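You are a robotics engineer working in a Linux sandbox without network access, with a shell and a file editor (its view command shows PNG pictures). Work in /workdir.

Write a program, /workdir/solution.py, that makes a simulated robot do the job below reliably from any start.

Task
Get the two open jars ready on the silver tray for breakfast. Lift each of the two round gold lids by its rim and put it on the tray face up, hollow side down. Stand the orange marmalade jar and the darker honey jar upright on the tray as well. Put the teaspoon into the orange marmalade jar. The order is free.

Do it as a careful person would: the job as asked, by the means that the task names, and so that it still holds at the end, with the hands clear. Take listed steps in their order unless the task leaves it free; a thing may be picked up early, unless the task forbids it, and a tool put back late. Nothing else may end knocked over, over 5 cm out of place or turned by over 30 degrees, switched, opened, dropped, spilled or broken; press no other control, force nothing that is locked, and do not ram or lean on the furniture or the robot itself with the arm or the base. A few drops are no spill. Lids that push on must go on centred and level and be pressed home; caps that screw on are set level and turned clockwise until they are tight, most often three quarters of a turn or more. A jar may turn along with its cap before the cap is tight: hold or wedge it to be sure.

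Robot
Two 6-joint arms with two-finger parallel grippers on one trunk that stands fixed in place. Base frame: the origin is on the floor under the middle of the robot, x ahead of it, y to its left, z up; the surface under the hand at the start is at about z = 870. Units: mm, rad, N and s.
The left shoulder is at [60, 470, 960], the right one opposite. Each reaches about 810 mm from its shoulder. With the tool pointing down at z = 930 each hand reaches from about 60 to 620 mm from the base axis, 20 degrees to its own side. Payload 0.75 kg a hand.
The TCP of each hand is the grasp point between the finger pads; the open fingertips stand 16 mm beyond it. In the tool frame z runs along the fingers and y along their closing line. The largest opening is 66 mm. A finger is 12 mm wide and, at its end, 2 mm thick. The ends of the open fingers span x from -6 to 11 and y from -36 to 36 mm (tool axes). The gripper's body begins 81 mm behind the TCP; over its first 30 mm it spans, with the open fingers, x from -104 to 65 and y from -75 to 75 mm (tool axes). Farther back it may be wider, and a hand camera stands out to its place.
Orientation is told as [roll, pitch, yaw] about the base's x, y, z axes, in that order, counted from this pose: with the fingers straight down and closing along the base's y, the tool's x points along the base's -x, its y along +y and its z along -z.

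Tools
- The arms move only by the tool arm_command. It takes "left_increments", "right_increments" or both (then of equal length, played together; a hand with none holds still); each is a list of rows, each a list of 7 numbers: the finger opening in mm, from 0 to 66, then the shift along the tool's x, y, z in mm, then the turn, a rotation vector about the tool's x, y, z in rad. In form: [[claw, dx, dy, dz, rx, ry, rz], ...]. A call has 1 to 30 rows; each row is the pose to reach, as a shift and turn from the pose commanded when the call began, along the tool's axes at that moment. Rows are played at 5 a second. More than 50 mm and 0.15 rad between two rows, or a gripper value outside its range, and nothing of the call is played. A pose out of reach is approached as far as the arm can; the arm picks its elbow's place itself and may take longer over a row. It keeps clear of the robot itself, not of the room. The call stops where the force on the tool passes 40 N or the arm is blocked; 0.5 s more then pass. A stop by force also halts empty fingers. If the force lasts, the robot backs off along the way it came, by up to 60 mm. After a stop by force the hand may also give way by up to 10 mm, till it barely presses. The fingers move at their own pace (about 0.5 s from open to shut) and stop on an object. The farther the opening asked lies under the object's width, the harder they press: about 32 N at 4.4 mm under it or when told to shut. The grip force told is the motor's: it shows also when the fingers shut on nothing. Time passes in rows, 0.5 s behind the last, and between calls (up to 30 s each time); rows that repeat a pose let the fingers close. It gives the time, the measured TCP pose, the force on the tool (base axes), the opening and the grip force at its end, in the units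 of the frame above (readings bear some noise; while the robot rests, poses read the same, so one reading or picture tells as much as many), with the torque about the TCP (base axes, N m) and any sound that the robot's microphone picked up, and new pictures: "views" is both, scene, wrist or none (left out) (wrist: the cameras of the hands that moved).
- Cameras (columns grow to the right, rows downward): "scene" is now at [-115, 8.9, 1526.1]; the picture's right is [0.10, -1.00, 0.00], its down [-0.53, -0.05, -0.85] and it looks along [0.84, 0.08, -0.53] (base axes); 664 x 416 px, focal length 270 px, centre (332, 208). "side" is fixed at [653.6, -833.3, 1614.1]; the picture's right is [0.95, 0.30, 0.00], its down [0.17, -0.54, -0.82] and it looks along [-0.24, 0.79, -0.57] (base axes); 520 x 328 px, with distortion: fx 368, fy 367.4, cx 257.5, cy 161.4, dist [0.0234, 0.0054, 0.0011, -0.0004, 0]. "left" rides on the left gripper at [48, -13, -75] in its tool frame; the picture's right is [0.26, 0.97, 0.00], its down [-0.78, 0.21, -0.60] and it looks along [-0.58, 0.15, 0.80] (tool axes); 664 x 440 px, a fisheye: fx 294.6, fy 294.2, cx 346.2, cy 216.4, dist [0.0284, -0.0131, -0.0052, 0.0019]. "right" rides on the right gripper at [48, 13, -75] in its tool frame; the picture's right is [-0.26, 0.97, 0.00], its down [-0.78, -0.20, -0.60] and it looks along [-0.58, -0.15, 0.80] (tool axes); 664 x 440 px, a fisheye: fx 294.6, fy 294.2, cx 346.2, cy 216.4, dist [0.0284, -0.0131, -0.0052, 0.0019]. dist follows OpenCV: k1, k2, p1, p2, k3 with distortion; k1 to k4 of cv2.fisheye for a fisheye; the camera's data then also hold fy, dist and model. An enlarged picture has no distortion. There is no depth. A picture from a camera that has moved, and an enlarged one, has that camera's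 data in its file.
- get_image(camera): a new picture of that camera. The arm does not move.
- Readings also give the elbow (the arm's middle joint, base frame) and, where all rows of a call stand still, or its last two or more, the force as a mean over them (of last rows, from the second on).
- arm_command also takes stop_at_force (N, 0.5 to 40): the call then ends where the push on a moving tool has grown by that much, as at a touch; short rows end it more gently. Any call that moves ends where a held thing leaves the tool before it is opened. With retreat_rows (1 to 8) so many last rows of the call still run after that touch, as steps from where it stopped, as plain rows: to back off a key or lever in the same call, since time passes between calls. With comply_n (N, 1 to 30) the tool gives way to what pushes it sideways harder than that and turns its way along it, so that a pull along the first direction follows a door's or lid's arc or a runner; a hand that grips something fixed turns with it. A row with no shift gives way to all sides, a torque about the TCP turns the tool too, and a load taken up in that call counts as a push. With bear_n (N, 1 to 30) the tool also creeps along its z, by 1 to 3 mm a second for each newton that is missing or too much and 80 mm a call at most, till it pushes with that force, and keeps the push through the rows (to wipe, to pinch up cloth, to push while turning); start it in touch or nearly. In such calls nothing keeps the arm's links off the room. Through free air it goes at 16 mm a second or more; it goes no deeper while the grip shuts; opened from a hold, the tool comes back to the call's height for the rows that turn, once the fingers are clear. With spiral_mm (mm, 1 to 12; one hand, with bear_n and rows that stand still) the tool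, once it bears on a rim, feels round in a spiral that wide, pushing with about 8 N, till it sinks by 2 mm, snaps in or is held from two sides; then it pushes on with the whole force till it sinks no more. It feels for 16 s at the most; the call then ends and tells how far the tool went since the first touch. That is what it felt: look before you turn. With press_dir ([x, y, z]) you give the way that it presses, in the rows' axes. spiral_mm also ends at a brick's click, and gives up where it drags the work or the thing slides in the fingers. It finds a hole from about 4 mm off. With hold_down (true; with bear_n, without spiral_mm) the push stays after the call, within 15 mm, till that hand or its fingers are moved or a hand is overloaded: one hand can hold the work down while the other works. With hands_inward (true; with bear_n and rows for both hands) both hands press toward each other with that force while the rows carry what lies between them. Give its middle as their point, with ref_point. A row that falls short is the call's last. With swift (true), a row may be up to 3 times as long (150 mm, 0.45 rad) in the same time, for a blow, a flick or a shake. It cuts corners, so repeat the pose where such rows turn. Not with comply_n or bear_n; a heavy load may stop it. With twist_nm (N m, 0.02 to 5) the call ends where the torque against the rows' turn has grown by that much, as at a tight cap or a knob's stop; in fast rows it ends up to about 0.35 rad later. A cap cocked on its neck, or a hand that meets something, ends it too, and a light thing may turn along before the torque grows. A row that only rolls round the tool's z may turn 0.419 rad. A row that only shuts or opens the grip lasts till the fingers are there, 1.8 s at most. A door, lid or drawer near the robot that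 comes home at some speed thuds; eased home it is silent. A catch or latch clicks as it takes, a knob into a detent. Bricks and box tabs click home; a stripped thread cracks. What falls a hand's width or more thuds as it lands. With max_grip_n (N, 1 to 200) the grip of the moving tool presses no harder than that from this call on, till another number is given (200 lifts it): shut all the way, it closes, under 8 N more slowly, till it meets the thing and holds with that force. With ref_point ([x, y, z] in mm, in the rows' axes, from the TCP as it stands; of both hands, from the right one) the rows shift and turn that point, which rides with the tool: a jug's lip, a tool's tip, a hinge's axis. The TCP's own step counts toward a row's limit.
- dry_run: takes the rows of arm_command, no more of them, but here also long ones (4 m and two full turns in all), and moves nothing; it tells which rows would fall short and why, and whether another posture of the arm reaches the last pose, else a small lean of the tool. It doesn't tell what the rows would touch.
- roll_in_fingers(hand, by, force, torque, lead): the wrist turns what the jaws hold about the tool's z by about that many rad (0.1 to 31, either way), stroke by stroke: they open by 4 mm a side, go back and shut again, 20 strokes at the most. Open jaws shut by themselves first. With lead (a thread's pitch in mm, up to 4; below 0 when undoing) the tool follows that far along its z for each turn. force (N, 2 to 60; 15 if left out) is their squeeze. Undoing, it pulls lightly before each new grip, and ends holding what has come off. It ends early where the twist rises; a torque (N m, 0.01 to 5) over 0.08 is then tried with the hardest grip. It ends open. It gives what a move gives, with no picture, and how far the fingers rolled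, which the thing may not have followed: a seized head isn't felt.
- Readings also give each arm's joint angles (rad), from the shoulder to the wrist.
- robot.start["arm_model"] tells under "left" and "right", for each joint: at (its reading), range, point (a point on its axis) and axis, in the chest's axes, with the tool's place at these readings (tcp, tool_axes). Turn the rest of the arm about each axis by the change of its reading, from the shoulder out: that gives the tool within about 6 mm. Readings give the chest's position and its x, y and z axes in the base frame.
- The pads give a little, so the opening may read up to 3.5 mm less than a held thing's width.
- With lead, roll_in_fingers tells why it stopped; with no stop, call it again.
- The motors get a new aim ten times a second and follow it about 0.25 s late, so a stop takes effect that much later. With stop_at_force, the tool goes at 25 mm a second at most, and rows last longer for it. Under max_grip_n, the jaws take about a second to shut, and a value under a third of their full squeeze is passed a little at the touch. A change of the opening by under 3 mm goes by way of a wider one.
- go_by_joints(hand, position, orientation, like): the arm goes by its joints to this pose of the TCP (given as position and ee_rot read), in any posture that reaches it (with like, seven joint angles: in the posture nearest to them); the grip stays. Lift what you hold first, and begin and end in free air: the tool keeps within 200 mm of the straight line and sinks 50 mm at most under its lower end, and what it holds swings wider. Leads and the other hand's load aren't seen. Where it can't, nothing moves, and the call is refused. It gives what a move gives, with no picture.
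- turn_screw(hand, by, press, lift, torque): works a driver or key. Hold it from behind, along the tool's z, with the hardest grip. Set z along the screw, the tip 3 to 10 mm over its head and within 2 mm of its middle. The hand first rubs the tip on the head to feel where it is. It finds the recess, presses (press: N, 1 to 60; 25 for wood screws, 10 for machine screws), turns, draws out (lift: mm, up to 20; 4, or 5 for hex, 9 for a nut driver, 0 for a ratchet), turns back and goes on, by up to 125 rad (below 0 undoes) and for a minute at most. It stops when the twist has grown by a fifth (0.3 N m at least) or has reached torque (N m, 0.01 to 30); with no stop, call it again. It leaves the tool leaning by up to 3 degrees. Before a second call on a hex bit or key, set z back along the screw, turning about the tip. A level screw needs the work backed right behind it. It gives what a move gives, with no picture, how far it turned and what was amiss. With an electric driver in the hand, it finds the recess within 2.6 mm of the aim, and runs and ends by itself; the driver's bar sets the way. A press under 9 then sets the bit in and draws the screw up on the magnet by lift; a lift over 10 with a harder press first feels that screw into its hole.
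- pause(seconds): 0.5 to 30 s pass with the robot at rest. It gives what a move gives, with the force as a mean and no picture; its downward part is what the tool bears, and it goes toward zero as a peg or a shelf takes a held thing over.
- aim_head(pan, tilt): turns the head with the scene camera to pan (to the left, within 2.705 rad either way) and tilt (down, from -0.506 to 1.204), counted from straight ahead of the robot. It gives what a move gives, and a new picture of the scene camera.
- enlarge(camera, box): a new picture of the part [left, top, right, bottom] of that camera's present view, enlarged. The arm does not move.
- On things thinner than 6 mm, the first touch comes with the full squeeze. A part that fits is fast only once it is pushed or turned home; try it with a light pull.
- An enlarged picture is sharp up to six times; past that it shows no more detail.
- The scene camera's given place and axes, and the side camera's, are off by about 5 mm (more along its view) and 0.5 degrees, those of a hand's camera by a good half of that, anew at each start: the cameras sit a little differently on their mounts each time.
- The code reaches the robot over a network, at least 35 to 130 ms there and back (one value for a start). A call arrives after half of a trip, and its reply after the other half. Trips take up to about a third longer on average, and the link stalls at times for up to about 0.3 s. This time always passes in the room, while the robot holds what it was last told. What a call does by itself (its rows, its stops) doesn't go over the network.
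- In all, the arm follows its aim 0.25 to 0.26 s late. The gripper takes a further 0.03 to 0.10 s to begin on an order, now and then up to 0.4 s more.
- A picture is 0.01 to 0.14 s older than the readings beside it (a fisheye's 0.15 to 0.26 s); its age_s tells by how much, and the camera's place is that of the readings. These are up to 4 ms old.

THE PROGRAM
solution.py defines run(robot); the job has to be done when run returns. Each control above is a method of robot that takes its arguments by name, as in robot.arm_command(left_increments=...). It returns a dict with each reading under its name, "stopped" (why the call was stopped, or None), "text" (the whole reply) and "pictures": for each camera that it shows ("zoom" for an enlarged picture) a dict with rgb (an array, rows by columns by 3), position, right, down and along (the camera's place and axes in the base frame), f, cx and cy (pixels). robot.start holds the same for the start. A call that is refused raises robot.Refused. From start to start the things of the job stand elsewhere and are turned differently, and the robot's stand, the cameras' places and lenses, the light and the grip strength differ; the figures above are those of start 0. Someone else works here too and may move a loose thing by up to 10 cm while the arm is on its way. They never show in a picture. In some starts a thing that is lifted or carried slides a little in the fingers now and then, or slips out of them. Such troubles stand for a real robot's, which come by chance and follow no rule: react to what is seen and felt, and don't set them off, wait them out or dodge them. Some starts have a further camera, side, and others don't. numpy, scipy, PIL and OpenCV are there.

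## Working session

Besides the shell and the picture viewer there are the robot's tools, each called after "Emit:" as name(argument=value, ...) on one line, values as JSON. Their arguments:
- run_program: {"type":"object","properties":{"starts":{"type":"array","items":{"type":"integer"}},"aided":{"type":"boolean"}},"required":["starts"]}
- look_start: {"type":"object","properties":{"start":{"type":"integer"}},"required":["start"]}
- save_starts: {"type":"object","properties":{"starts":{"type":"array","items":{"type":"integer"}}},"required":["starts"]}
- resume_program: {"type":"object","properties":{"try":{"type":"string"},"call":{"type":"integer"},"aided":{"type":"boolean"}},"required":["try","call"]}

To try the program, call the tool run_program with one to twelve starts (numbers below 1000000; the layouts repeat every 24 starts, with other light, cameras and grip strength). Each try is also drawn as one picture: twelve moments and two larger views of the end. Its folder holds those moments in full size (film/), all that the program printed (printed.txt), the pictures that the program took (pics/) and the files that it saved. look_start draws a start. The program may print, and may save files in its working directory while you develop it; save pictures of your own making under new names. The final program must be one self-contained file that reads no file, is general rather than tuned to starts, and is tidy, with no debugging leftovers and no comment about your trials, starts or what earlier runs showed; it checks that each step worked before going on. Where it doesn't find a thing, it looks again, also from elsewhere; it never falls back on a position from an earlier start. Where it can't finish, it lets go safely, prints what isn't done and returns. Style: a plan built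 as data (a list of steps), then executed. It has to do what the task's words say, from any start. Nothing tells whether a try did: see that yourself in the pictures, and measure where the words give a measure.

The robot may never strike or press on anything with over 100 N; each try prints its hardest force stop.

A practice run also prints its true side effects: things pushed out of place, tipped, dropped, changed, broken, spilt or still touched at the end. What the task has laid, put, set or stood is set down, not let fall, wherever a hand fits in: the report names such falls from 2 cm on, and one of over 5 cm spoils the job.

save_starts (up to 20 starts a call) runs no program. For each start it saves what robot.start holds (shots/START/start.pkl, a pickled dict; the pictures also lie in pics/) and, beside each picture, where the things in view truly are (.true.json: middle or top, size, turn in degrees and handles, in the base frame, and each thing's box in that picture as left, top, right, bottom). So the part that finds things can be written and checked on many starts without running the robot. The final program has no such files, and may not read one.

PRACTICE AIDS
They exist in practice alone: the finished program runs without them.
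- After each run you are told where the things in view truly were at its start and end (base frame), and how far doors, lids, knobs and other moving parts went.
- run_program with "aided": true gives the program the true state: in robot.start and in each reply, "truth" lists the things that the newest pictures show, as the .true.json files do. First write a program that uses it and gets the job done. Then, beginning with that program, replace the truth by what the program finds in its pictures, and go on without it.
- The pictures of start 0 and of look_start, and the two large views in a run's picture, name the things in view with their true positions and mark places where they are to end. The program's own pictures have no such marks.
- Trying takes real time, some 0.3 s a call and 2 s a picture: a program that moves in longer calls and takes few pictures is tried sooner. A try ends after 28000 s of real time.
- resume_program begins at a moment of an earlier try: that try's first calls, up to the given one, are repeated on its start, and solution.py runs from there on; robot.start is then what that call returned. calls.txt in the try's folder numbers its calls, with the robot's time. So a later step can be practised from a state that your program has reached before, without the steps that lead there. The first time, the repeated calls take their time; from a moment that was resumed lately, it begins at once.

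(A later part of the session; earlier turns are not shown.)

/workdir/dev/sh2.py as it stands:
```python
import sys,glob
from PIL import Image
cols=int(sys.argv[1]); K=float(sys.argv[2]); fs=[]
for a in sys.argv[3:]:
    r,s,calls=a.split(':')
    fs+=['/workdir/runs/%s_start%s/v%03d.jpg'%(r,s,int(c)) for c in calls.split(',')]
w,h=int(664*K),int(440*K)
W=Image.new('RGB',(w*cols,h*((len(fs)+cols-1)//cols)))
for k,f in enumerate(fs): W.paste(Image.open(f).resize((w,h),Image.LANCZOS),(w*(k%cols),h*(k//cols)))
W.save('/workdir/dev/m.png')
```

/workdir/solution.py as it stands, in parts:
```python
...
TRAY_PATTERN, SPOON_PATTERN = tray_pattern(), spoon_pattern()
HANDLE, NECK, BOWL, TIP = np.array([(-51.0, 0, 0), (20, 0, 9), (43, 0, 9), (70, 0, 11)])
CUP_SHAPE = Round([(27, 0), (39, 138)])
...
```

Emit:
run_program(starts=[72,73,74,75,76,77,78,79,80,81,82,83], aided=true)

```text
start 72: the program ran to its end; ended at 346 s after 195 calls; force stops 0; side effects: none; picture: runs/045_start72/film.png
truly, at the start (base frame, mm): lid middle [470.0, 356.0, 877.0], turned -180.0 degrees; baking tray middle [560.0, 96.0, 879.0], turned -90.0 degrees; lid middle [470.0, -164.0, 877.0], turned -180.0 degrees; honey jar middle [660.0, -283.0, 918.0], turned -17.0 degrees; orange marmalade jar middle [702.0, 359.0, 921.0], turned 30.0 degrees; teaspoon middle [361.0, 286.0, 877.0], turned -111.0 degrees; hob power key middle [399.0, -775.0, 874.0], slid to -0.0 (shut 0.0, open 2.0)
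truly, at the end (base frame, mm): lid middle [533.0, 175.0, 881.0], turned 164.0 degrees; baking tray middle [560.0, 96.0, 879.0], turned -90.0 degrees; lid middle [505.0, -12.0, 881.0], turned -171.0 degrees; honey jar middle [599.0, -18.0, 922.0], turned -4.0 degrees; orange marmalade jar middle [603.0, 99.0, 925.0], turned 10.0 degrees; teaspoon middle [611.0, 101.0, 943.0], turned 147.0 degrees; hob power key middle [399.0, -775.0, 874.0], slid to -0.0 (shut 0.0, open 2.0); hob minus key middle [399.0, -815.0, 874.0], slid to -0.0 (shut 0.0, open 2.0); hob plus key middle [399.0, -855.0, 874.0], slid to -0.0 (shut 0.0, open 2.0); hob one zone key middle [399.0, -915.0, 874.0], slid to -0.0 (shut 0.0, open 2.0)
truly, parts that move: hob power key slides from 0 (shut) to 2 (open) mm: -0 at the start, -0 to -0 on the way, -0 at the end; hob minus key slides from 0 (shut) to 2 (open) mm: -0 at the start, -0 to -0 on the way, -0 at the end; hob plus key slides from 0 (shut) to 2 (open) mm: -0 at the start, -0 to -0 on the way, -0 at the end; hob one zone key slides from 0 (shut) to 2 (open) mm: -0 at the start, -0 to -0 on the way, -0 at the end; island upper wide drawer slides from 0 (shut) to 430 (open) mm: 0 at the start, 0 to 0 on the way, 0 at the end
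Lids and jars are on the tray, the teaspoon is in the marmalade.

start 73: the program ran to its end; ended at 390 s after 206 calls; force stops 0; side effects: none; picture: runs/045_start73/film.png
truly, at the start (base frame, mm): lid middle [470.0, 274.0, 877.0], turned -180.0 degrees; baking tray middle [560.0, 14.0, 879.0], turned -90.0 degrees; lid middle [470.0, -246.0, 877.0], turned -180.0 degrees; honey jar middle [619.0, -357.0, 918.0], turned 115.0 degrees; orange marmalade jar middle [709.0, 302.0, 921.0], turned -144.0 degrees; teaspoon middle [325.0, 20.0, 877.0], turned -54.0 degrees
truly, at the end (base frame, mm): lid middle [498.0, 125.0, 881.0], turned 167.0 degrees; baking tray middle [560.0, 14.0, 879.0], turned -90.0 degrees; lid middle [534.0, -68.0, 881.0], turned -164.0 degrees; honey jar middle [613.0, -96.0, 922.0], turned 138.0 degrees; orange marmalade jar middle [565.0, 26.0, 925.0], turned -172.0 degrees; teaspoon middle [579.0, 20.0, 945.0], turned 86.0 degrees; hob power key middle [399.0, -775.0, 874.0], slid to -0.0 (shut 0.0, open 2.0); hob minus key middle [399.0, -815.0, 874.0], slid to -0.0 (shut 0.0, open 2.0); hob plus key middle [399.0, -855.0, 874.0], slid to -0.0 (shut 0.0, open 2.0); hob one zone key middle [399.0, -915.0, 874.0], slid to -0.0 (shut 0.0, open 2.0)
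truly, parts that move: hob power key slides from 0 (shut) to 2 (open) mm: -0 at the start, -0 to -0 on the way, -0 at the end; hob minus key slides from 0 (shut) to 2 (open) mm: -0 at the start, -0 to -0 on the way, -0 at the end; hob plus key slides from 0 (shut) to 2 (open) mm: -0 at the start, -0 to -0 on the way, -0 at the end; hob one zone key slides from 0 (shut) to 2 (open) mm: -0 at the start, -0 to -0 on the way, -0 at the end; island upper wide drawer slides from 0 (shut) to 430 (open) mm: 0 at the start, 0 to 0 on the way, 0 at the end
Not done: teaspoon (not found)

start 74: the program ran to its end; ended at 413 s after 223 calls; force stops 0; side effects: none; picture: runs/045_start74/film.png
truly, at the start (base frame, mm): lid middle [470.0, 164.0, 877.0], turned -180.0 degrees; baking tray middle [596.0, -141.0, 879.0], turned -3.0 degrees; lid middle [470.0, -356.0, 877.0], turned -180.0 degrees; honey jar middle [666.0, -478.0, 918.0], turned -40.0 degrees; orange marmalade jar middle [724.0, 230.0, 921.0], turned -118.0 degrees; teaspoon middle [316.0, 86.0, 877.0], turned 72.0 degrees
truly, at the end (base frame, mm): lid middle [478.0, -84.0, 881.0], turned 164.0 degrees; baking tray middle [596.0, -141.0, 879.0], turned -3.0 degrees; lid middle [506.0, -160.0, 881.0], turned -161.0 degrees; honey jar middle [620.0, -178.0, 922.0], turned -13.0 degrees; orange marmalade jar middle [558.0, -80.0, 925.0], turned -170.0 degrees; teaspoon middle [567.0, -83.0, 945.0], turned 176.0 degrees; hob power key middle [399.0, -925.0, 874.0], slid to -0.0 (shut 0.0, open 2.0)
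truly, parts that move: hob power key slides from 0 (shut) to 2 (open) mm: -0 at the start, -0 to -0 on the way, -0 at the end; island upper wide drawer slides from 0 (shut) to 430 (open) mm: 0 at the start, 0 to 0 on the way, 0 at the end
Lids and jars are on the tray, the teaspoon is in the marmalade.

start 75: the program ran to its end; ended at 365 s after 201 calls; force stops 0; side effects: none; picture: runs/045_start75/film.png
truly, at the start (base frame, mm): lid middle [470.0, -39.0, 877.0], turned -180.0 degrees; baking tray middle [560.0, -299.0, 879.0], turned -90.0 degrees; lid middle [470.0, -559.0, 877.0], turned -180.0 degrees; honey jar middle [740.0, -561.0, 918.0], turned -34.0 degrees; orange marmalade jar middle [627.0, 76.0, 921.0], turned 118.0 degrees; teaspoon middle [310.0, -279.0, 877.0], turned 61.0 degrees
truly, at the end (base frame, mm): lid middle [535.0, -190.0, 881.0], turned 164.0 degrees; baking tray middle [561.0, -299.0, 879.0], turned -90.0 degrees; lid middle [515.0, -380.0, 881.0], turned -157.0 degrees; honey jar middle [608.0, -391.0, 922.0], turned -16.0 degrees; orange marmalade jar middle [608.0, -266.0, 925.0], turned 64.0 degrees; teaspoon middle [617.0, -272.0, 945.0], turned 177.0 degrees
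truly, parts that move: island upper wide drawer slides from 0 (shut) to 430 (open) mm: 0 at the start, 0 to 0 on the way, 0 at the end
Lids and jars are on the tray, the teaspoon is in the marmalade.

start 76: the program ran to its end; ended at 282 s after 163 calls; force stops 0; side effects: none; picture: runs/045_start76/film.png
truly, at the start (base frame, mm): lid middle [470.0, 200.0, 877.0], turned 180.0 degrees; baking tray middle [560.0, -60.0, 879.0], turned -90.0 degrees; lid middle [470.0, -320.0, 877.0], turned 180.0 degrees; honey jar middle [639.0, -460.0, 918.0], turned 69.0 degrees; orange marmalade jar middle [579.0, 256.0, 921.0], turned -62.0 degrees; teaspoon middle [340.0, 93.0, 877.0], turned -159.0 degrees
truly, at the end (base frame, mm): lid middle [534.0, 20.0, 881.0], turned 167.0 degrees; baking tray middle [560.0, -60.0, 879.0], turned -90.0 degrees; lid middle [505.0, -174.0, 881.0], turned -166.0 degrees; honey jar middle [605.0, -172.0, 922.0], turned 98.0 degrees; orange marmalade jar middle [503.0, -55.0, 925.0], turned -90.0 degrees; teaspoon middle [389.0, 113.0, 877.0], turned -150.0 degrees; hob power key middle [399.0, -925.0, 874.0], slid to -0.0 (shut 0.0, open 2.0)
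truly, parts that move: hob power key slides from 0 (shut) to 2 (open) mm: -0 at the start, -0 to -0 on the way, -0 at the end; island upper wide drawer slides from 0 (shut) to 430 (open) mm: 0 at the start, 0 to 0 on the way, 0 at the end
Not done: teaspoon

start 77: the program ran to its end; ended at 333 s after 183 calls; force stops 0; side effects: none; picture: runs/045_start77/film.png
truly, at the start (base frame, mm): lid middle [470.0, 205.0, 877.0], turned -180.0 degrees; baking tray middle [560.0, -55.0, 879.0], turned -90.0 degrees; lid middle [470.0, -315.0, 877.0], turned -180.0 degrees; honey jar middle [584.0, -445.0, 918.0], turned 123.0 degrees; orange marmalade jar middle [624.0, 350.0, 921.0], turned -155.0 degrees; teaspoon middle [327.0, -49.0, 877.0], turned 44.0 degrees
truly, at the end (base frame, mm): lid middle [500.0, 52.0, 881.0], turned 169.0 degrees; baking tray middle [560.0, -55.0, 879.0], turned -90.0 degrees; lid middle [509.0, -128.0, 881.0], turned -163.0 degrees; honey jar middle [608.0, -172.0, 922.0], turned 148.0 degrees; orange marmalade jar middle [538.0, -26.0, 925.0], turned 179.0 degrees; teaspoon middle [257.0, -70.0, 851.0], turned 11.0 degrees; hob power key middle [399.0, -875.0, 874.0], slid to -0.0 (shut 0.0, open 2.0); hob minus key middle [399.0, -915.0, 874.0], slid to -0.0 (shut 0.0, open 2.0)
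truly, parts that move: hob power key slides from 0 (shut) to 2 (open) mm: -0 at the start, -0 to -0 on the way, -0 at the end; hob minus key slides from 0 (shut) to 2 (open) mm: -0 at the start, -0 to -0 on the way, -0 at the end; island upper wide drawer slides from 0 (shut) to 430 (open) mm: 0 at the start, 0 to 0 on the way, 0 at the end
Not done: teaspoon (not found)

start 78: the program ran to its end; ended at 355 s after 192 calls; force stops 0; side effects: none; picture: runs/045_start78/film.png
truly, at the start (base frame, mm): lid middle [470.0, 142.0, 877.0], turned 180.0 degrees; baking tray middle [584.0, -129.0, 879.0], turned 91.0 degrees; lid middle [470.0, -378.0, 877.0], turned 180.0 degrees; honey jar middle [557.0, -466.0, 918.0], turned 18.0 degrees; orange marmalade jar middle [615.0, 244.0, 921.0], turned 155.0 degrees; teaspoon middle [340.0, 38.0, 877.0], turned 170.0 degrees
truly, at the end (base frame, mm): lid middle [525.0, -135.0, 881.0], turned 152.0 degrees; baking tray middle [584.0, -129.0, 879.0], turned 91.0 degrees; lid middle [530.0, -249.0, 881.0], turned -167.0 degrees; honey jar middle [630.0, -248.0, 922.0], turned 39.0 degrees; orange marmalade jar middle [523.0, -18.0, 925.0], turned 126.0 degrees; teaspoon middle [531.0, -24.0, 944.0], turned 157.0 degrees
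truly, parts that move: island upper wide drawer slides from 0 (shut) to 430 (open) mm: 0 at the start, 0 to 0 on the way, 0 at the end
Lids and jars are on the tray, the teaspoon is in the marmalade.

start 79: the program ran to its end; ended at 316 s after 169 calls; force stops 0; side effects: none; picture: runs/045_start79/film.png
truly, at the start (base frame, mm): lid middle [470.0, 212.0, 877.0], turned 180.0 degrees; baking tray middle [560.0, -48.0, 879.0], turned -90.0 degrees; lid middle [470.0, -308.0, 877.0], turned 180.0 degrees; honey jar middle [746.0, -283.0, 918.0], turned -2.0 degrees; orange marmalade jar middle [734.0, 234.0, 921.0], turned -39.0 degrees; teaspoon middle [318.0, 116.0, 877.0], turned 47.0 degrees
truly, at the end (base frame, mm): lid middle [533.0, 35.0, 881.0], turned 169.0 degrees; baking tray middle [560.0, -48.0, 879.0], turned -90.0 degrees; lid middle [531.0, -132.0, 881.0], turned -166.0 degrees; honey jar middle [612.0, -23.0, 922.0], turned 22.0 degrees; orange marmalade jar middle [614.0, 74.0, 925.0], turned -55.0 degrees; teaspoon middle [622.0, 69.0, 944.0], turned 116.0 degrees; hob power key middle [399.0, -875.0, 874.0], slid to -0.0 (shut 0.0, open 2.0); hob minus key middle [399.0, -915.0, 874.0], slid to -0.0 (shut 0.0, open 2.0)
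truly, parts that move: hob power key slides from 0 (shut) to 2 (open) mm: -0 at the start, -0 to -0 on the way, -0 at the end; hob minus key slides from 0 (shut) to 2 (open) mm: -0 at the start, -0 to -0 on the way, -0 at the end; island upper wide drawer slides from 0 (shut) to 430 (open) mm: 0 at the start, 0 to 0 on the way, 0 at the end
Lids and jars are on the tray, the teaspoon is in the marmalade.

start 80: the program ran to its end; ended at 384 s after 212 calls; force stops 0; side effects: none; picture: runs/045_start80/film.png
truly, at the start (base frame, mm): lid middle [470.0, 453.0, 877.0], turned -180.0 degrees; baking tray middle [560.0, 193.0, 879.0], turned -90.0 degrees; lid middle [470.0, -67.0, 877.0], turned -180.0 degrees; honey jar middle [562.0, -149.0, 918.0], turned 68.0 degrees; orange marmalade jar middle [734.0, 457.0, 921.0], turned 32.0 degrees; teaspoon middle [366.0, 151.0, 877.0], turned -89.0 degrees
truly, at the end (base frame, mm): lid middle [532.0, 214.0, 881.0], turned 155.0 degrees; baking tray middle [560.0, 193.0, 879.0], turned -90.0 degrees; lid middle [495.0, 308.0, 881.0], turned -129.0 degrees; honey jar middle [495.0, 84.0, 922.0], turned 88.0 degrees; orange marmalade jar middle [589.0, 287.0, 925.0], turned 15.0 degrees; teaspoon middle [594.0, 284.0, 942.0], turned -169.0 degrees; hob power key middle [399.0, -825.0, 874.0], slid to -0.0 (shut 0.0, open 2.0); hob minus key middle [399.0, -865.0, 874.0], slid to -0.0 (shut 0.0, open 2.0); hob plus key middle [399.0, -905.0, 874.0], slid to -0.0 (shut 0.0, open 2.0)
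truly, parts that move: hob power key slides from 0 (shut) to 2 (open) mm: -0 at the start, -0 to -0 on the way, -0 at the end; hob minus key slides from 0 (shut) to 2 (open) mm: -0 at the start, -0 to -0 on the way, -0 at the end; hob plus key slides from 0 (shut) to 2 (open) mm: -0 at the start, -0 to -0 on the way, -0 at the end; island upper wide drawer slides from 0 (shut) to 430 (open) mm: 0 at the start, 0 to 0 on the way, 0 at the end
Lids and jars are on the tray, the teaspoon is in the marmalade.

start 81: the program ran to its end; ended at 301 s after 165 calls; force stops 0; side effects: none; picture: runs/045_start81/film.png
truly, at the start (base frame, mm): lid middle [470.0, 240.0, 877.0], turned 180.0 degrees; baking tray middle [560.0, -20.0, 879.0], turned -90.0 degrees; lid middle [470.0, -280.0, 877.0], turned 180.0 degrees; honey jar middle [637.0, -335.0, 918.0], turned -61.0 degrees; orange marmalade jar middle [560.0, 316.0, 921.0], turned 70.0 degrees; teaspoon middle [359.0, 206.0, 877.0], turned -91.0 degrees
truly, at the end (base frame, mm): lid middle [503.0, 101.0, 881.0], turned 170.0 degrees; baking tray middle [560.0, -20.0, 879.0], turned -90.0 degrees; lid middle [499.0, -86.0, 881.0], turned -164.0 degrees; honey jar middle [593.0, -128.0, 922.0], turned -42.0 degrees; orange marmalade jar middle [562.0, 35.0, 925.0], turned 47.0 degrees; teaspoon middle [570.0, 31.0, 944.0], turned 164.0 degrees
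truly, parts that move: island upper wide drawer slides from 0 (shut) to 430 (open) mm: 0 at the start, 0 to 0 on the way, 0 at the end
Lids and jars are on the tray, the teaspoon is in the marmalade.

start 82: the program ran to its end; ended at 359 s after 198 calls; force stops 0; side effects: none; picture: runs/045_start82/film.png
truly, at the start (base frame, mm): lid middle [470.0, 355.0, 877.0], turned -180.0 degrees; baking tray middle [571.0, 110.0, 879.0], turned -87.0 degrees; lid middle [470.0, -165.0, 877.0], turned -180.0 degrees; honey jar middle [653.0, -224.0, 918.0], turned 177.0 degrees; orange marmalade jar middle [638.0, 389.0, 921.0], turned -83.0 degrees; teaspoon middle [321.0, 130.0, 877.0], turned 21.0 degrees
truly, at the end (base frame, mm): lid middle [512.0, 215.0, 881.0], turned 167.0 degrees; baking tray middle [571.0, 110.0, 879.0], turned -87.0 degrees; lid middle [524.0, -6.0, 881.0], turned -171.0 degrees; honey jar middle [518.0, 86.0, 922.0], turned -155.0 degrees; orange marmalade jar middle [615.0, 191.0, 925.0], turned -101.0 degrees; teaspoon middle [571.0, 162.0, 881.0], turned 94.0 degrees; hob power key middle [399.0, -875.0, 874.0], slid to -0.0 (shut 0.0, open 2.0); hob minus key middle [399.0, -915.0, 874.0], slid to -0.0 (shut 0.0, open 2.0)
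truly, parts that move: hob power key slides from 0 (shut) to 2 (open) mm: -0 at the start, -0 to -0 on the way, -0 at the end; hob minus key slides from 0 (shut) to 2 (open) mm: -0 at the start, -0 to -0 on the way, -0 at the end; island upper wide drawer slides from 0 (shut) to 430 (open) mm: 0 at the start, 0 to 0 on the way, 0 at the end
Lids and jars are on the tray, the teaspoon is in the marmalade.

start 83: the program ran to its end; ended at 303 s after 171 calls; force stops 0; side effects: none; picture: runs/045_start83/film.png
truly, at the start (base frame, mm): lid middle [470.0, 175.0, 877.0], turned -180.0 degrees; baking tray middle [560.0, -85.0, 879.0], turned -90.0 degrees; lid middle [470.0, -345.0, 877.0], turned -180.0 degrees; honey jar middle [699.0, -341.0, 918.0], turned -30.0 degrees; orange marmalade jar middle [697.0, 243.0, 921.0], turned 43.0 degrees; teaspoon middle [348.0, 69.0, 877.0], turned 50.0 degrees
truly, at the end (base frame, mm): lid middle [538.0, -1.0, 881.0], turned 171.0 degrees; baking tray middle [560.0, -85.0, 879.0], turned -90.0 degrees; lid middle [530.0, -170.0, 881.0], turned -165.0 degrees; honey jar middle [606.0, -108.0, 922.0], turned -9.0 degrees; orange marmalade jar middle [629.0, 29.0, 925.0], turned 25.0 degrees; teaspoon middle [640.0, 27.0, 944.0], turned 116.0 degrees; hob power key middle [399.0, -875.0, 874.0], slid to -0.0 (shut 0.0, open 2.0); hob minus key middle [399.0, -915.0, 874.0], slid to -0.0 (shut 0.0, open 2.0)
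truly, parts that move: hob power key slides from 0 (shut) to 2 (open) mm: -0 at the start, -0 to -0 on the way, -0 at the end; hob minus key slides from 0 (shut) to 2 (open) mm: -0 at the start, -0 to -0 on the way, -0 at the end; island upper wide drawer slides from 0 (shut) to 430 (open) mm: 0 at the start, 0 to 0 on the way, 0 at the end
Lids and jars are on the tray, the teaspoon is in the marmalade.
```

```bash
cd /workdir && for s in 76 77 82; do echo == $s; awk '/STEP teaspoon/{f=1} f' runs/045_start$s/log.txt | grep -v "sight marm" | cut -c1-165; done; echo == 73; grep scene runs/045_start73/log.txt | tail -1 | grep -o "H0\.[0-9]*" | tr '\n' ' '
```

```text
== 76
130   220 STEP teaspoon left 0 0.0 0.0 None
140   245  spoon 0.71 [334.   82.5 872. ] moved [-10.  -5.   2.] yaw -156.6 true [340.0, 93.0] foot [870.0, 884.0] tilt 0 yaw -159.0
142   247  spoon 0.74 [334.   84.5 872. ] moved [0. 2. 0.] yaw -156.6 true [340.0, 93.0] foot [870.0, 884.0] tilt 0 yaw -159.0
149   256   touch [  0.2  -4.9  -6.3 -11.  -15.  -15.3 -15.4]
151   259   spoon gripped err [ 0.5 -0.8 -0.6] deg [ 0.  -0.5 -0. ] w 8.0 F [0.7 1.1 0.6] q [-0.86, 0.52, 1.4, -0.0, 1.21, 1.88]
152   260   look spoon lifted true [340.0, 91.0] foot [900.0, 916.0] tilt 3 yaw -159.0
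153   263 STOPPED stopped in row 11 (left hand): the held thing left the tool; the commanded pose is now the measured one
157   270   look spoon left true [389.0, 113.0] foot [869.0, 885.0] tilt 5 yaw -150.0
157   270 TROUBLE the left arm was stopped: stopped in row 11 (left hand): the held thing left the tool; the commanded pose is now the measured one
163   282 scene fir [ 511. -180.][ 6. -6.] mar [509. -61.][ 6. -6.] sec [541.  14.][ 7. -6.] tea [388. 106.][-1. -8.] cup [853. -19.] tra [562. -68.][ 2. -8.] hon [ 
== 77
128   233 STEP teaspoon right 0 0.0 0.0 None
139   260  spoon 0.79 [330.5 -38.5 872. ] moved [-2.  4.  2.] yaw 48.6 true [327.0, -49.0] foot [870.0, 884.0] tilt 0 yaw 44.0
141   262  spoon 0.78 [326.5 -39.5 874. ] moved [-4. -1.  2.] yaw 48.6 true [327.0, -49.0] foot [870.0, 884.0] tilt 0 yaw 44.0
148   271   touch [  0.1  -5.9  -7.  -12.6 -17.5 -18.3 -18.4]
150   274   spoon gripped err [-0.2  0.1 -4.1] deg [ 0.2 -0.4 -0.2] w 8.0 F [ 6.3 -0.3 -1.4] q [1.03, 0.44, 1.54, -0.0, 1.15, 0.19]
151   276   look spoon lifted true [327.0, -50.0] foot [900.0, 916.0] tilt 2 yaw 45.0
152   278 STOPPED stopped in row 11 (right hand): the held thing left the tool; the commanded pose is now the measured one
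156   286   look spoon left true [257.0, -70.0] foot [795.0, 907.0] tilt 47 yaw 11.0
156   286 TROUBLE the right arm was stopped: stopped in row 11 (right hand): the held thing left the tool; the commanded pose is now the measured one
161   293 NOTE missing ['teaspoon']
164   297 NOTE missing ['teaspoon']
167   301 NOTE missing ['teaspoon']
175   315 NOTE missing ['teaspoon']
175   315 NOTE missing ['teaspoon']
175   315 NOTE missing ['teaspoon']
183   333 NOTE missing ['teaspoon']
183   333 NOTE missing ['teaspoon']
183   333 NOTE missing ['teaspoon']
183   333 scene mar [558. -21.][20.  5.] fir [ 518. -123.][9. 5.] sec [511.  59.][11.  7.] tra [564. -50.][4. 5.] cup [863.   1.] hon [ 618. -168.][10.  4.] 0.98 /0.
== 82
145   260 STEP teaspoon left 0 0.0 0.0 None
156   285  spoon 0.74 [321. 142. 868.] moved [11.  7. -2.] yaw 23.4 true [321.0, 130.0] foot [870.0, 884.0] tilt 1 yaw 21.0
158   288  spoon 0.84 [322. 139. 870.] moved [ 1. -3.  2.] yaw 23.4 true [321.0, 130.0] foot [870.0, 884.0] tilt 1 yaw 21.0
164   296   touch [  0.   -2.8  -6.8 -10.3 -11.9 -11.9]
166   298   spoon gripped err [0.5 0.7 2.1] deg [ 0.5 -0.5  0.1] w 8.3 F [ 6.7 -0.6  0.5] q [-1.02, 0.3, 1.76, -0.01, 1.07, -1.42]
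167   300   look spoon lifted true [321.0, 132.0] foot [898.0, 914.0] tilt 1 yaw 21.0
170   310   pair 1.03 tilt 77 [ 5.7  0.  14.7] true [624.0, 167.0] foot [1013.0, 1156.0] tilt 82 yaw 90.0
171   313   dip err [0.4 0.5 0.1] deg [ 0.4 -0.  -0.3] w 8.3 F [18.2  0.3  1.1] q [-0.48, 0.17, 1.73, 0.01, -0.08, -2.96]
171   313   look dip true [582.0, 198.0] foot [988.0, 1131.0] tilt 82 yaw 90.0
172   313   below 0.52 area 1829
173   315   dip err [0.5 0.4 2.4] deg [-0.  -0.1 -0.1] w 8.3 F [ 2.6 -0.1  6.3] q [-0.48, 0.22, 1.77, 0.0, -0.18, -2.97]
173   315   look dip true [586.0, 201.0] foot [955.0, 1098.0] tilt 82 yaw 92.0
174   318   dip err [ 0.6 -0.9  3. ] deg [ 0.  -0.1 -0.2] w 8.3 F [ 2.  -0.2  7. ] q [-0.48, 0.34, 1.85, 0.0, -0.38, -2.97]
174   318   look dip true [584.0, 201.0] foot [889.0, 1030.0] tilt 75 yaw 111.0
178   325   look spoon left true [571.0, 162.0] foot [871.0, 892.0] tilt 13 yaw 94.0
184   336 NOTE missing ['teaspoon']
187   340 NOTE missing ['teaspoon']
190   344 NOTE missing ['teaspoon']
198   358 NOTE missing ['teaspoon']
198   358 NOTE missing ['teaspoon']
198   358 scene fir [518.   2.][-6.  8.] tra [560. 114.][-11.   4.] hon [512.  93.][-6.  7.] sec [506. 223.][-6.  8.] mar [609. 199.][-6.  8.] cup [835. 149.] tea [6
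== 73
H0.14 H0.18 H0.19 H0.14 
```

```bash
cd /workdir && awk '/STEP teaspoon/{f=1} f' runs/045_start82/log.txt | grep "sight marm" | cut -c1-200; grep scene runs/045_start82/log.txt | tail -2 | cut -c1-220;  grep scene runs/045_start82/log.txt | tail -1 | grep -o "H0\.[0-9]*" | tr '\n' ' '; ls runs/045_start82/v1[4-9]*; python dev/sh2.py 3 0.75 045:82:148,150,170,172,178; python - <<'EOF'
from PIL import Image
a=Image.open('/workdir/dev/m.png'); b=Image.open('/workdir/runs/045_start82/h184.png').crop((400,40,898,370)).point(lambda v:min(255,v*1.5)); a.paste(b,(996,330)); a.save('/workdir/dev/m.png')
EOF
```

```text
148   272  sight marmalade jar sup 0.73 vis 1.00 cov 0.64 at [608.1 189.2 872.2] moved [  0.6 -10.4   2.2] tilt [1.  1.7] mount 1.00 true [614.0, 191.0] foot [874.0, 977.0] tilt 0 yaw -102.0
150   274  sight marmalade jar sup 0.81 vis 1.00 cov 0.52 at [609.1 190.5 872. ] moved [ 1.   1.3 -0.1] tilt [0.6 1.2] mount 1.00 true [614.0, 191.0] foot [874.0, 977.0] tilt 0 yaw -102.0
145   260 scene fir [518.   2.][-6.  8.] tra [560. 116.][-11.   6.] hon [512.  93.][-6.  7.] sec [505. 223.][-7.  8.] tea [310. 135.][-11.   5.] mar [608. 200.][-6.  9.] cup [835. 149.] 0.96 /0.62/1.0 0.57 /0.71/1.0 0.56
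198   358 scene fir [518.   2.][-6.  8.] tra [560. 114.][-11.   4.] hon [512.  93.][-6.  7.] sec [506. 223.][-6.  8.] mar [609. 199.][-6.  8.] cup [835. 149.] tea [609. 199.][38. 37.] 0.96 /0.61/1.0 0.59 /0.70/1.0 0.57 /
H0.19 H0.16 H0.19 H0.13 H0.23 runs/045_start82/v148.jpg
runs/045_start82/v150.jpg
runs/045_start82/v156.jpg
runs/045_start82/v158.jpg
runs/045_start82/v170.jpg
runs/045_start82/v172.jpg
runs/045_start82/v178.jpg
```

View /workdir/dev/m.png

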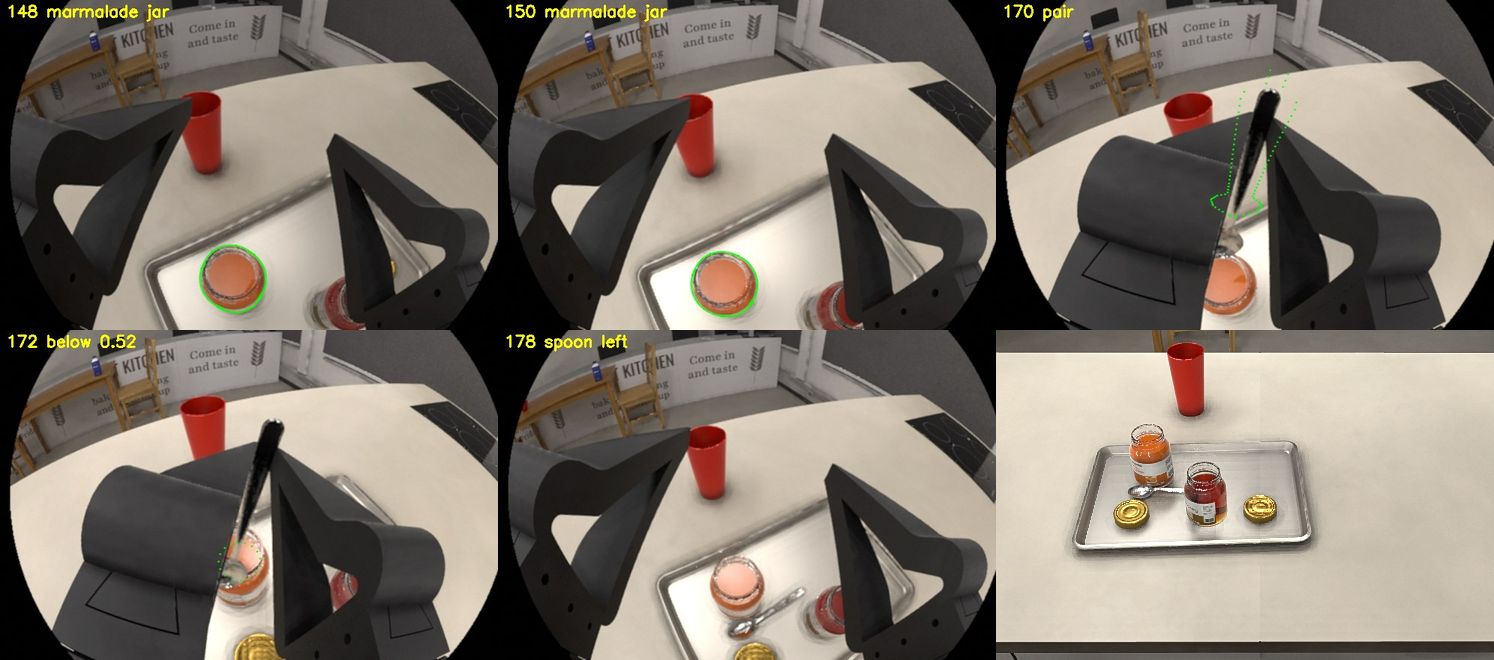

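```bash
cd /workdir && awk '$1>=150 && $1<=154' runs/045_start76/joints.txt | cut -c1-150; awk '$1>=149 && $1<=153' runs/045_start77/joints.txt | cut -c1-150; sed -n '150,154p' runs/045_start76/calls.txt; grep aim_head runs/045_start76/calls.txt runs/045_start77/calls.txt | awk '{print $1}' | tr '\n' ' '; ls runs/0[34]*/p*.pkl | wc -l; sed -i 's/np.array(\[(-51.0, 0, 0)/np.array([(-43.0, 0, 0)/' solution.py; grep -c "(-43.0, 0, 0)" solution.py
```

```text
150 l n 2 q  -857   524  1396    -1  1214  1876 | lag     0    24     6     0     1     0 | z 887.1 F [2.2 0.7 2.1]
151 l n 4 q  -858   523  1396     0  1213  1876 | lag    -1    23     7     1    -1    -1 | z 887.4 F [0.7 1.1 0.6]
152 l n 7 q  -859   494  1338    -2  1308  1875 | lag    -1    40    13    -2    -4     0 | z 918.5 F [-4.2 -0.6 -7.5]
153 l n11 q  -858   491   839     1  1817  1877 | lag    -3    -7    65     1   -39     2 | z 1067.9 F [18.8  0.4  9.3]
154 l n 4 q  -858   489   843     5  1814  1874 | lag     0    23    10     4    -3    -3 | z 1067.4 F [6.4 0.7 2. ]
149 r n 2 q  1034   443  1538    -3  1155   190 | lag     0    23     6     0     0     0 | z 885.8 F [12.  -0.1  2.3]
150 r n 4 q  1033   441  1540    -3  1152   190 | lag    -1    21     9    -1    -3    -1 | z 885.9 F [ 6.3 -0.3 -1.4]
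151 r n 7 q  1036   407  1486     3  1249   185 | lag    -1    39    13     3    -2     0 | z 916.8 F [-2.  -0.9 -7.9]
152 r n11 q  1035   361  1066     5  1723   184 | lag     3    -5    72     5   -46    -1 | z 1062.6 F [11.7 -0.5  7.5]
153 r n 4 q  1036   362  1073     5  1714   185 | lag     1    24    13     0    -8     1 | z 1060.0 F [14.5  0.1  6.6]
150 257.0 s arm_command
151 258.6 s arm_command
152 260.5 s arm_command
153 263.2 s arm_command
154 264.8 s arm_command
runs/045_start76/calls.txt:5 runs/045_start76/calls.txt:34 runs/045_start76/calls.txt:63 runs/045_start76/calls.txt:92 runs/045_start76/calls.txt:128 runs/045_start76/calls.txt:161 runs/045_start77/calls.txt:5 runs/045_start77/calls.txt:34 runs/045_start77/calls.txt:67 runs/045_start77/calls.txt:96 runs/045_start77/calls.txt:126 runs/045_start77/calls.txt:159 runs/045_start77/calls.txt:162 runs/045_start77/calls.txt:165 49
1
```

Emit:
resume_program(try="045_start76", call=127, aided=true)

```text
start 76: the program ran to its end; ended at 320 s after 60 calls; force stops 0; side effects: none; picture: runs/046_start76/film.png
truly, at the start (base frame, mm): lid middle [470.0, 200.0, 877.0], turned 180.0 degrees; baking tray middle [560.0, -60.0, 879.0], turned -90.0 degrees; lid middle [470.0, -320.0, 877.0], turned 180.0 degrees; honey jar middle [639.0, -460.0, 918.0], turned 69.0 degrees; orange marmalade jar middle [579.0, 256.0, 921.0], turned -62.0 degrees; teaspoon middle [340.0, 93.0, 877.0], turned -159.0 degrees
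truly, at the end (base frame, mm): lid middle [534.0, 20.0, 881.0], turned 167.0 degrees; baking tray middle [560.0, -60.0, 879.0], turned -90.0 degrees; lid middle [505.0, -174.0, 881.0], turned -166.0 degrees; honey jar middle [605.0, -172.0, 922.0], turned 98.0 degrees; orange marmalade jar middle [503.0, -55.0, 925.0], turned -90.0 degrees; teaspoon middle [405.0, 118.0, 885.0], turned -154.0 degrees; hob power key middle [399.0, -925.0, 874.0], slid to -0.0 (shut 0.0, open 2.0)
truly, parts that move: hob power key slides from 0 (shut) to 2 (open) mm: -0 at the start, -0 to -0 on the way, -0 at the end; island upper wide drawer slides from 0 (shut) to 430 (open) mm: 0 at the start, 0 to 0 on the way, 0 at the end
Not done: teaspoon (not found)
```

```bash
cd /workdir && grep -v "sight marm" runs/046_start76/log.txt | cut -c1-150 | head -24
```

```text
  3   220 scene sec [541.  14.][ 7. -6.] fir [ 511. -180.][ 6. -6.] tra [562. -68.][ 2. -8.] hon [ 612. -179.][ 7. -7.] cup [853. -19.] mar [509. -61.
  3   220 STEP teaspoon left 0 0.0 0.0 None
 13   245  spoon 0.70 [333.   81.5 870. ] moved [-10.  -6.   0.] yaw -156.7 true [340.0, 93.0] foot [870.0, 884.0] tilt 0 yaw -159.0
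 15   247  spoon 0.71 [335.   85.5 872. ] moved [2. 4. 2.] yaw -156.7 true [340.0, 93.0] foot [870.0, 884.0] tilt 0 yaw -159.0
 22   256   touch [ -0.9  -3.4  -7.3 -11.6 -15.3 -15.4 -15.6]
 24   258 MOVED teaspoon [340.0, 93.0, 877.0] -> [340.0, 91.0, 877.0] yaw -159.0 -> -159.0 tilt 5
 24   258   spoon gripped err [ 0.9 -0.5 -0.9] deg [-0.1 -0.6 -0.2] w 7.6 F [1.  0.9 0.5] q [-0.87, 0.52, 1.41, 0.0, 1.21, 1.87]
 25   260   look spoon lifted true [341.0, 92.0] foot [900.0, 916.0] tilt 5 yaw -159.0
 26   263 STOPPED stopped in row 11 (left hand): the held thing left the tool; the commanded pose is now the measured one
 30   271   look spoon left true [405.0, 118.0] foot [862.0, 908.0] tilt 21 yaw -154.0
 30   271 TROUBLE the left arm was stopped: stopped in row 11 (left hand): the held thing left the tool; the commanded pose is now the measured one
 36   282 NOTE missing ['teaspoon']
 39   286 NOTE missing ['teaspoon']
 42   290 NOTE missing ['teaspoon']
 50   303 NOTE missing ['teaspoon']
 50   303 NOTE missing ['teaspoon']
 50   303 NOTE missing ['teaspoon']
 58   320 NOTE missing ['teaspoon']
 58   320 NOTE missing ['teaspoon']
 58   320 NOTE missing ['teaspoon']
 58   320 scene sec [541.  14.][ 7. -6.] fir [ 511. -180.][ 6. -6.] tra [562. -68.][ 2. -8.] hon [ 612. -179.][ 7. -7.] cup [853. -19.] mar [509. -61.
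```

```bash
cd /workdir && grep -l "left the tool" runs/*/log.txt | while read f; do echo -n "${f:5:12} "; awk '/STEP/{s=$4" "$5} /gripped/{g=$2} /left the tool/ && /STOPPED/{print s, "after", $2-g, "s", $6,$7}' $f | tr '\n' ';'; echo; done; grep -H "TROUBLE" runs/03[3-9]*/log.txt runs/045*/log.txt | grep -v "was stopped" | cut -c6-120 | grep -v start69; python - <<'EOF'
from PIL import Image
W=Image.new('RGB',(1500,660))
for k,f in enumerate(['045_start76/h163','046_start76/h036','045_start77/h161']):
    b=Image.open('/workdir/runs/%s.png'%f).crop((414,86,914,416)).point(lambda v:min(255,v*1.3)); W.paste(b,(500*k,0))
for k,f in enumerate(['045_start76/v157','046_start76/v030','045_start77/v156']):
    b=Image.open('/workdir/runs/%s.jpg'%f).resize((498,330)); W.paste(b,(500*k,330))
W.save('/workdir/dev/m.png')
EOF
```

```text
019_start4/l teaspoon left after 3 s row 9;
024_start14/ marmalade jar after 2 s row 9;
030_start14/  after 244 s row 9;
031_start14/  after 3 s row 7; after 2 s row 5;
032_start14/  after 5 s row 5;
033_start12/ honey jar after 4 s row 7;
033_start21/ teaspoon left after 2 s row 6;
033_start22/ marmalade jar after 4 s row 7;marmalade jar after 8 s row 17;
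034_start22/  after 107 s row 4;
039_start62/ honey jar after 7 s row 15;
045_start76/ teaspoon left after 4 s row 11;
045_start77/ teaspoon right after 4 s row 11;
045_start82/ honey jar after 4 s row 7;
046_start76/ teaspoon left after 5 s row 11;
033_start18/log.txt:180   323 TROUBLE the left hand does not see the teaspoon where it was
033_start23/log.txt:143   291 TROUBLE the left hand does not see the teaspoon where it was
038_start52/log.txt:175   316 TROUBLE the marmalade jar is not under the teaspoon
038_start56/log.txt: 46    91 TROUBLE the left hand does not see the marmalade jar where it was
038_start56/log.txt:200   386 TROUBLE the marmalade jar is not under the teaspoon
045_start72/log.txt:154   264 TROUBLE the left hand does not see the teaspoon where it was
045_start73/log.txt:129   234 TROUBLE the left hand does not see the marmalade jar where it was
045_start73/log.txt:138   258 TROUBLE the left hand does not see the marmalade jar where it was
```

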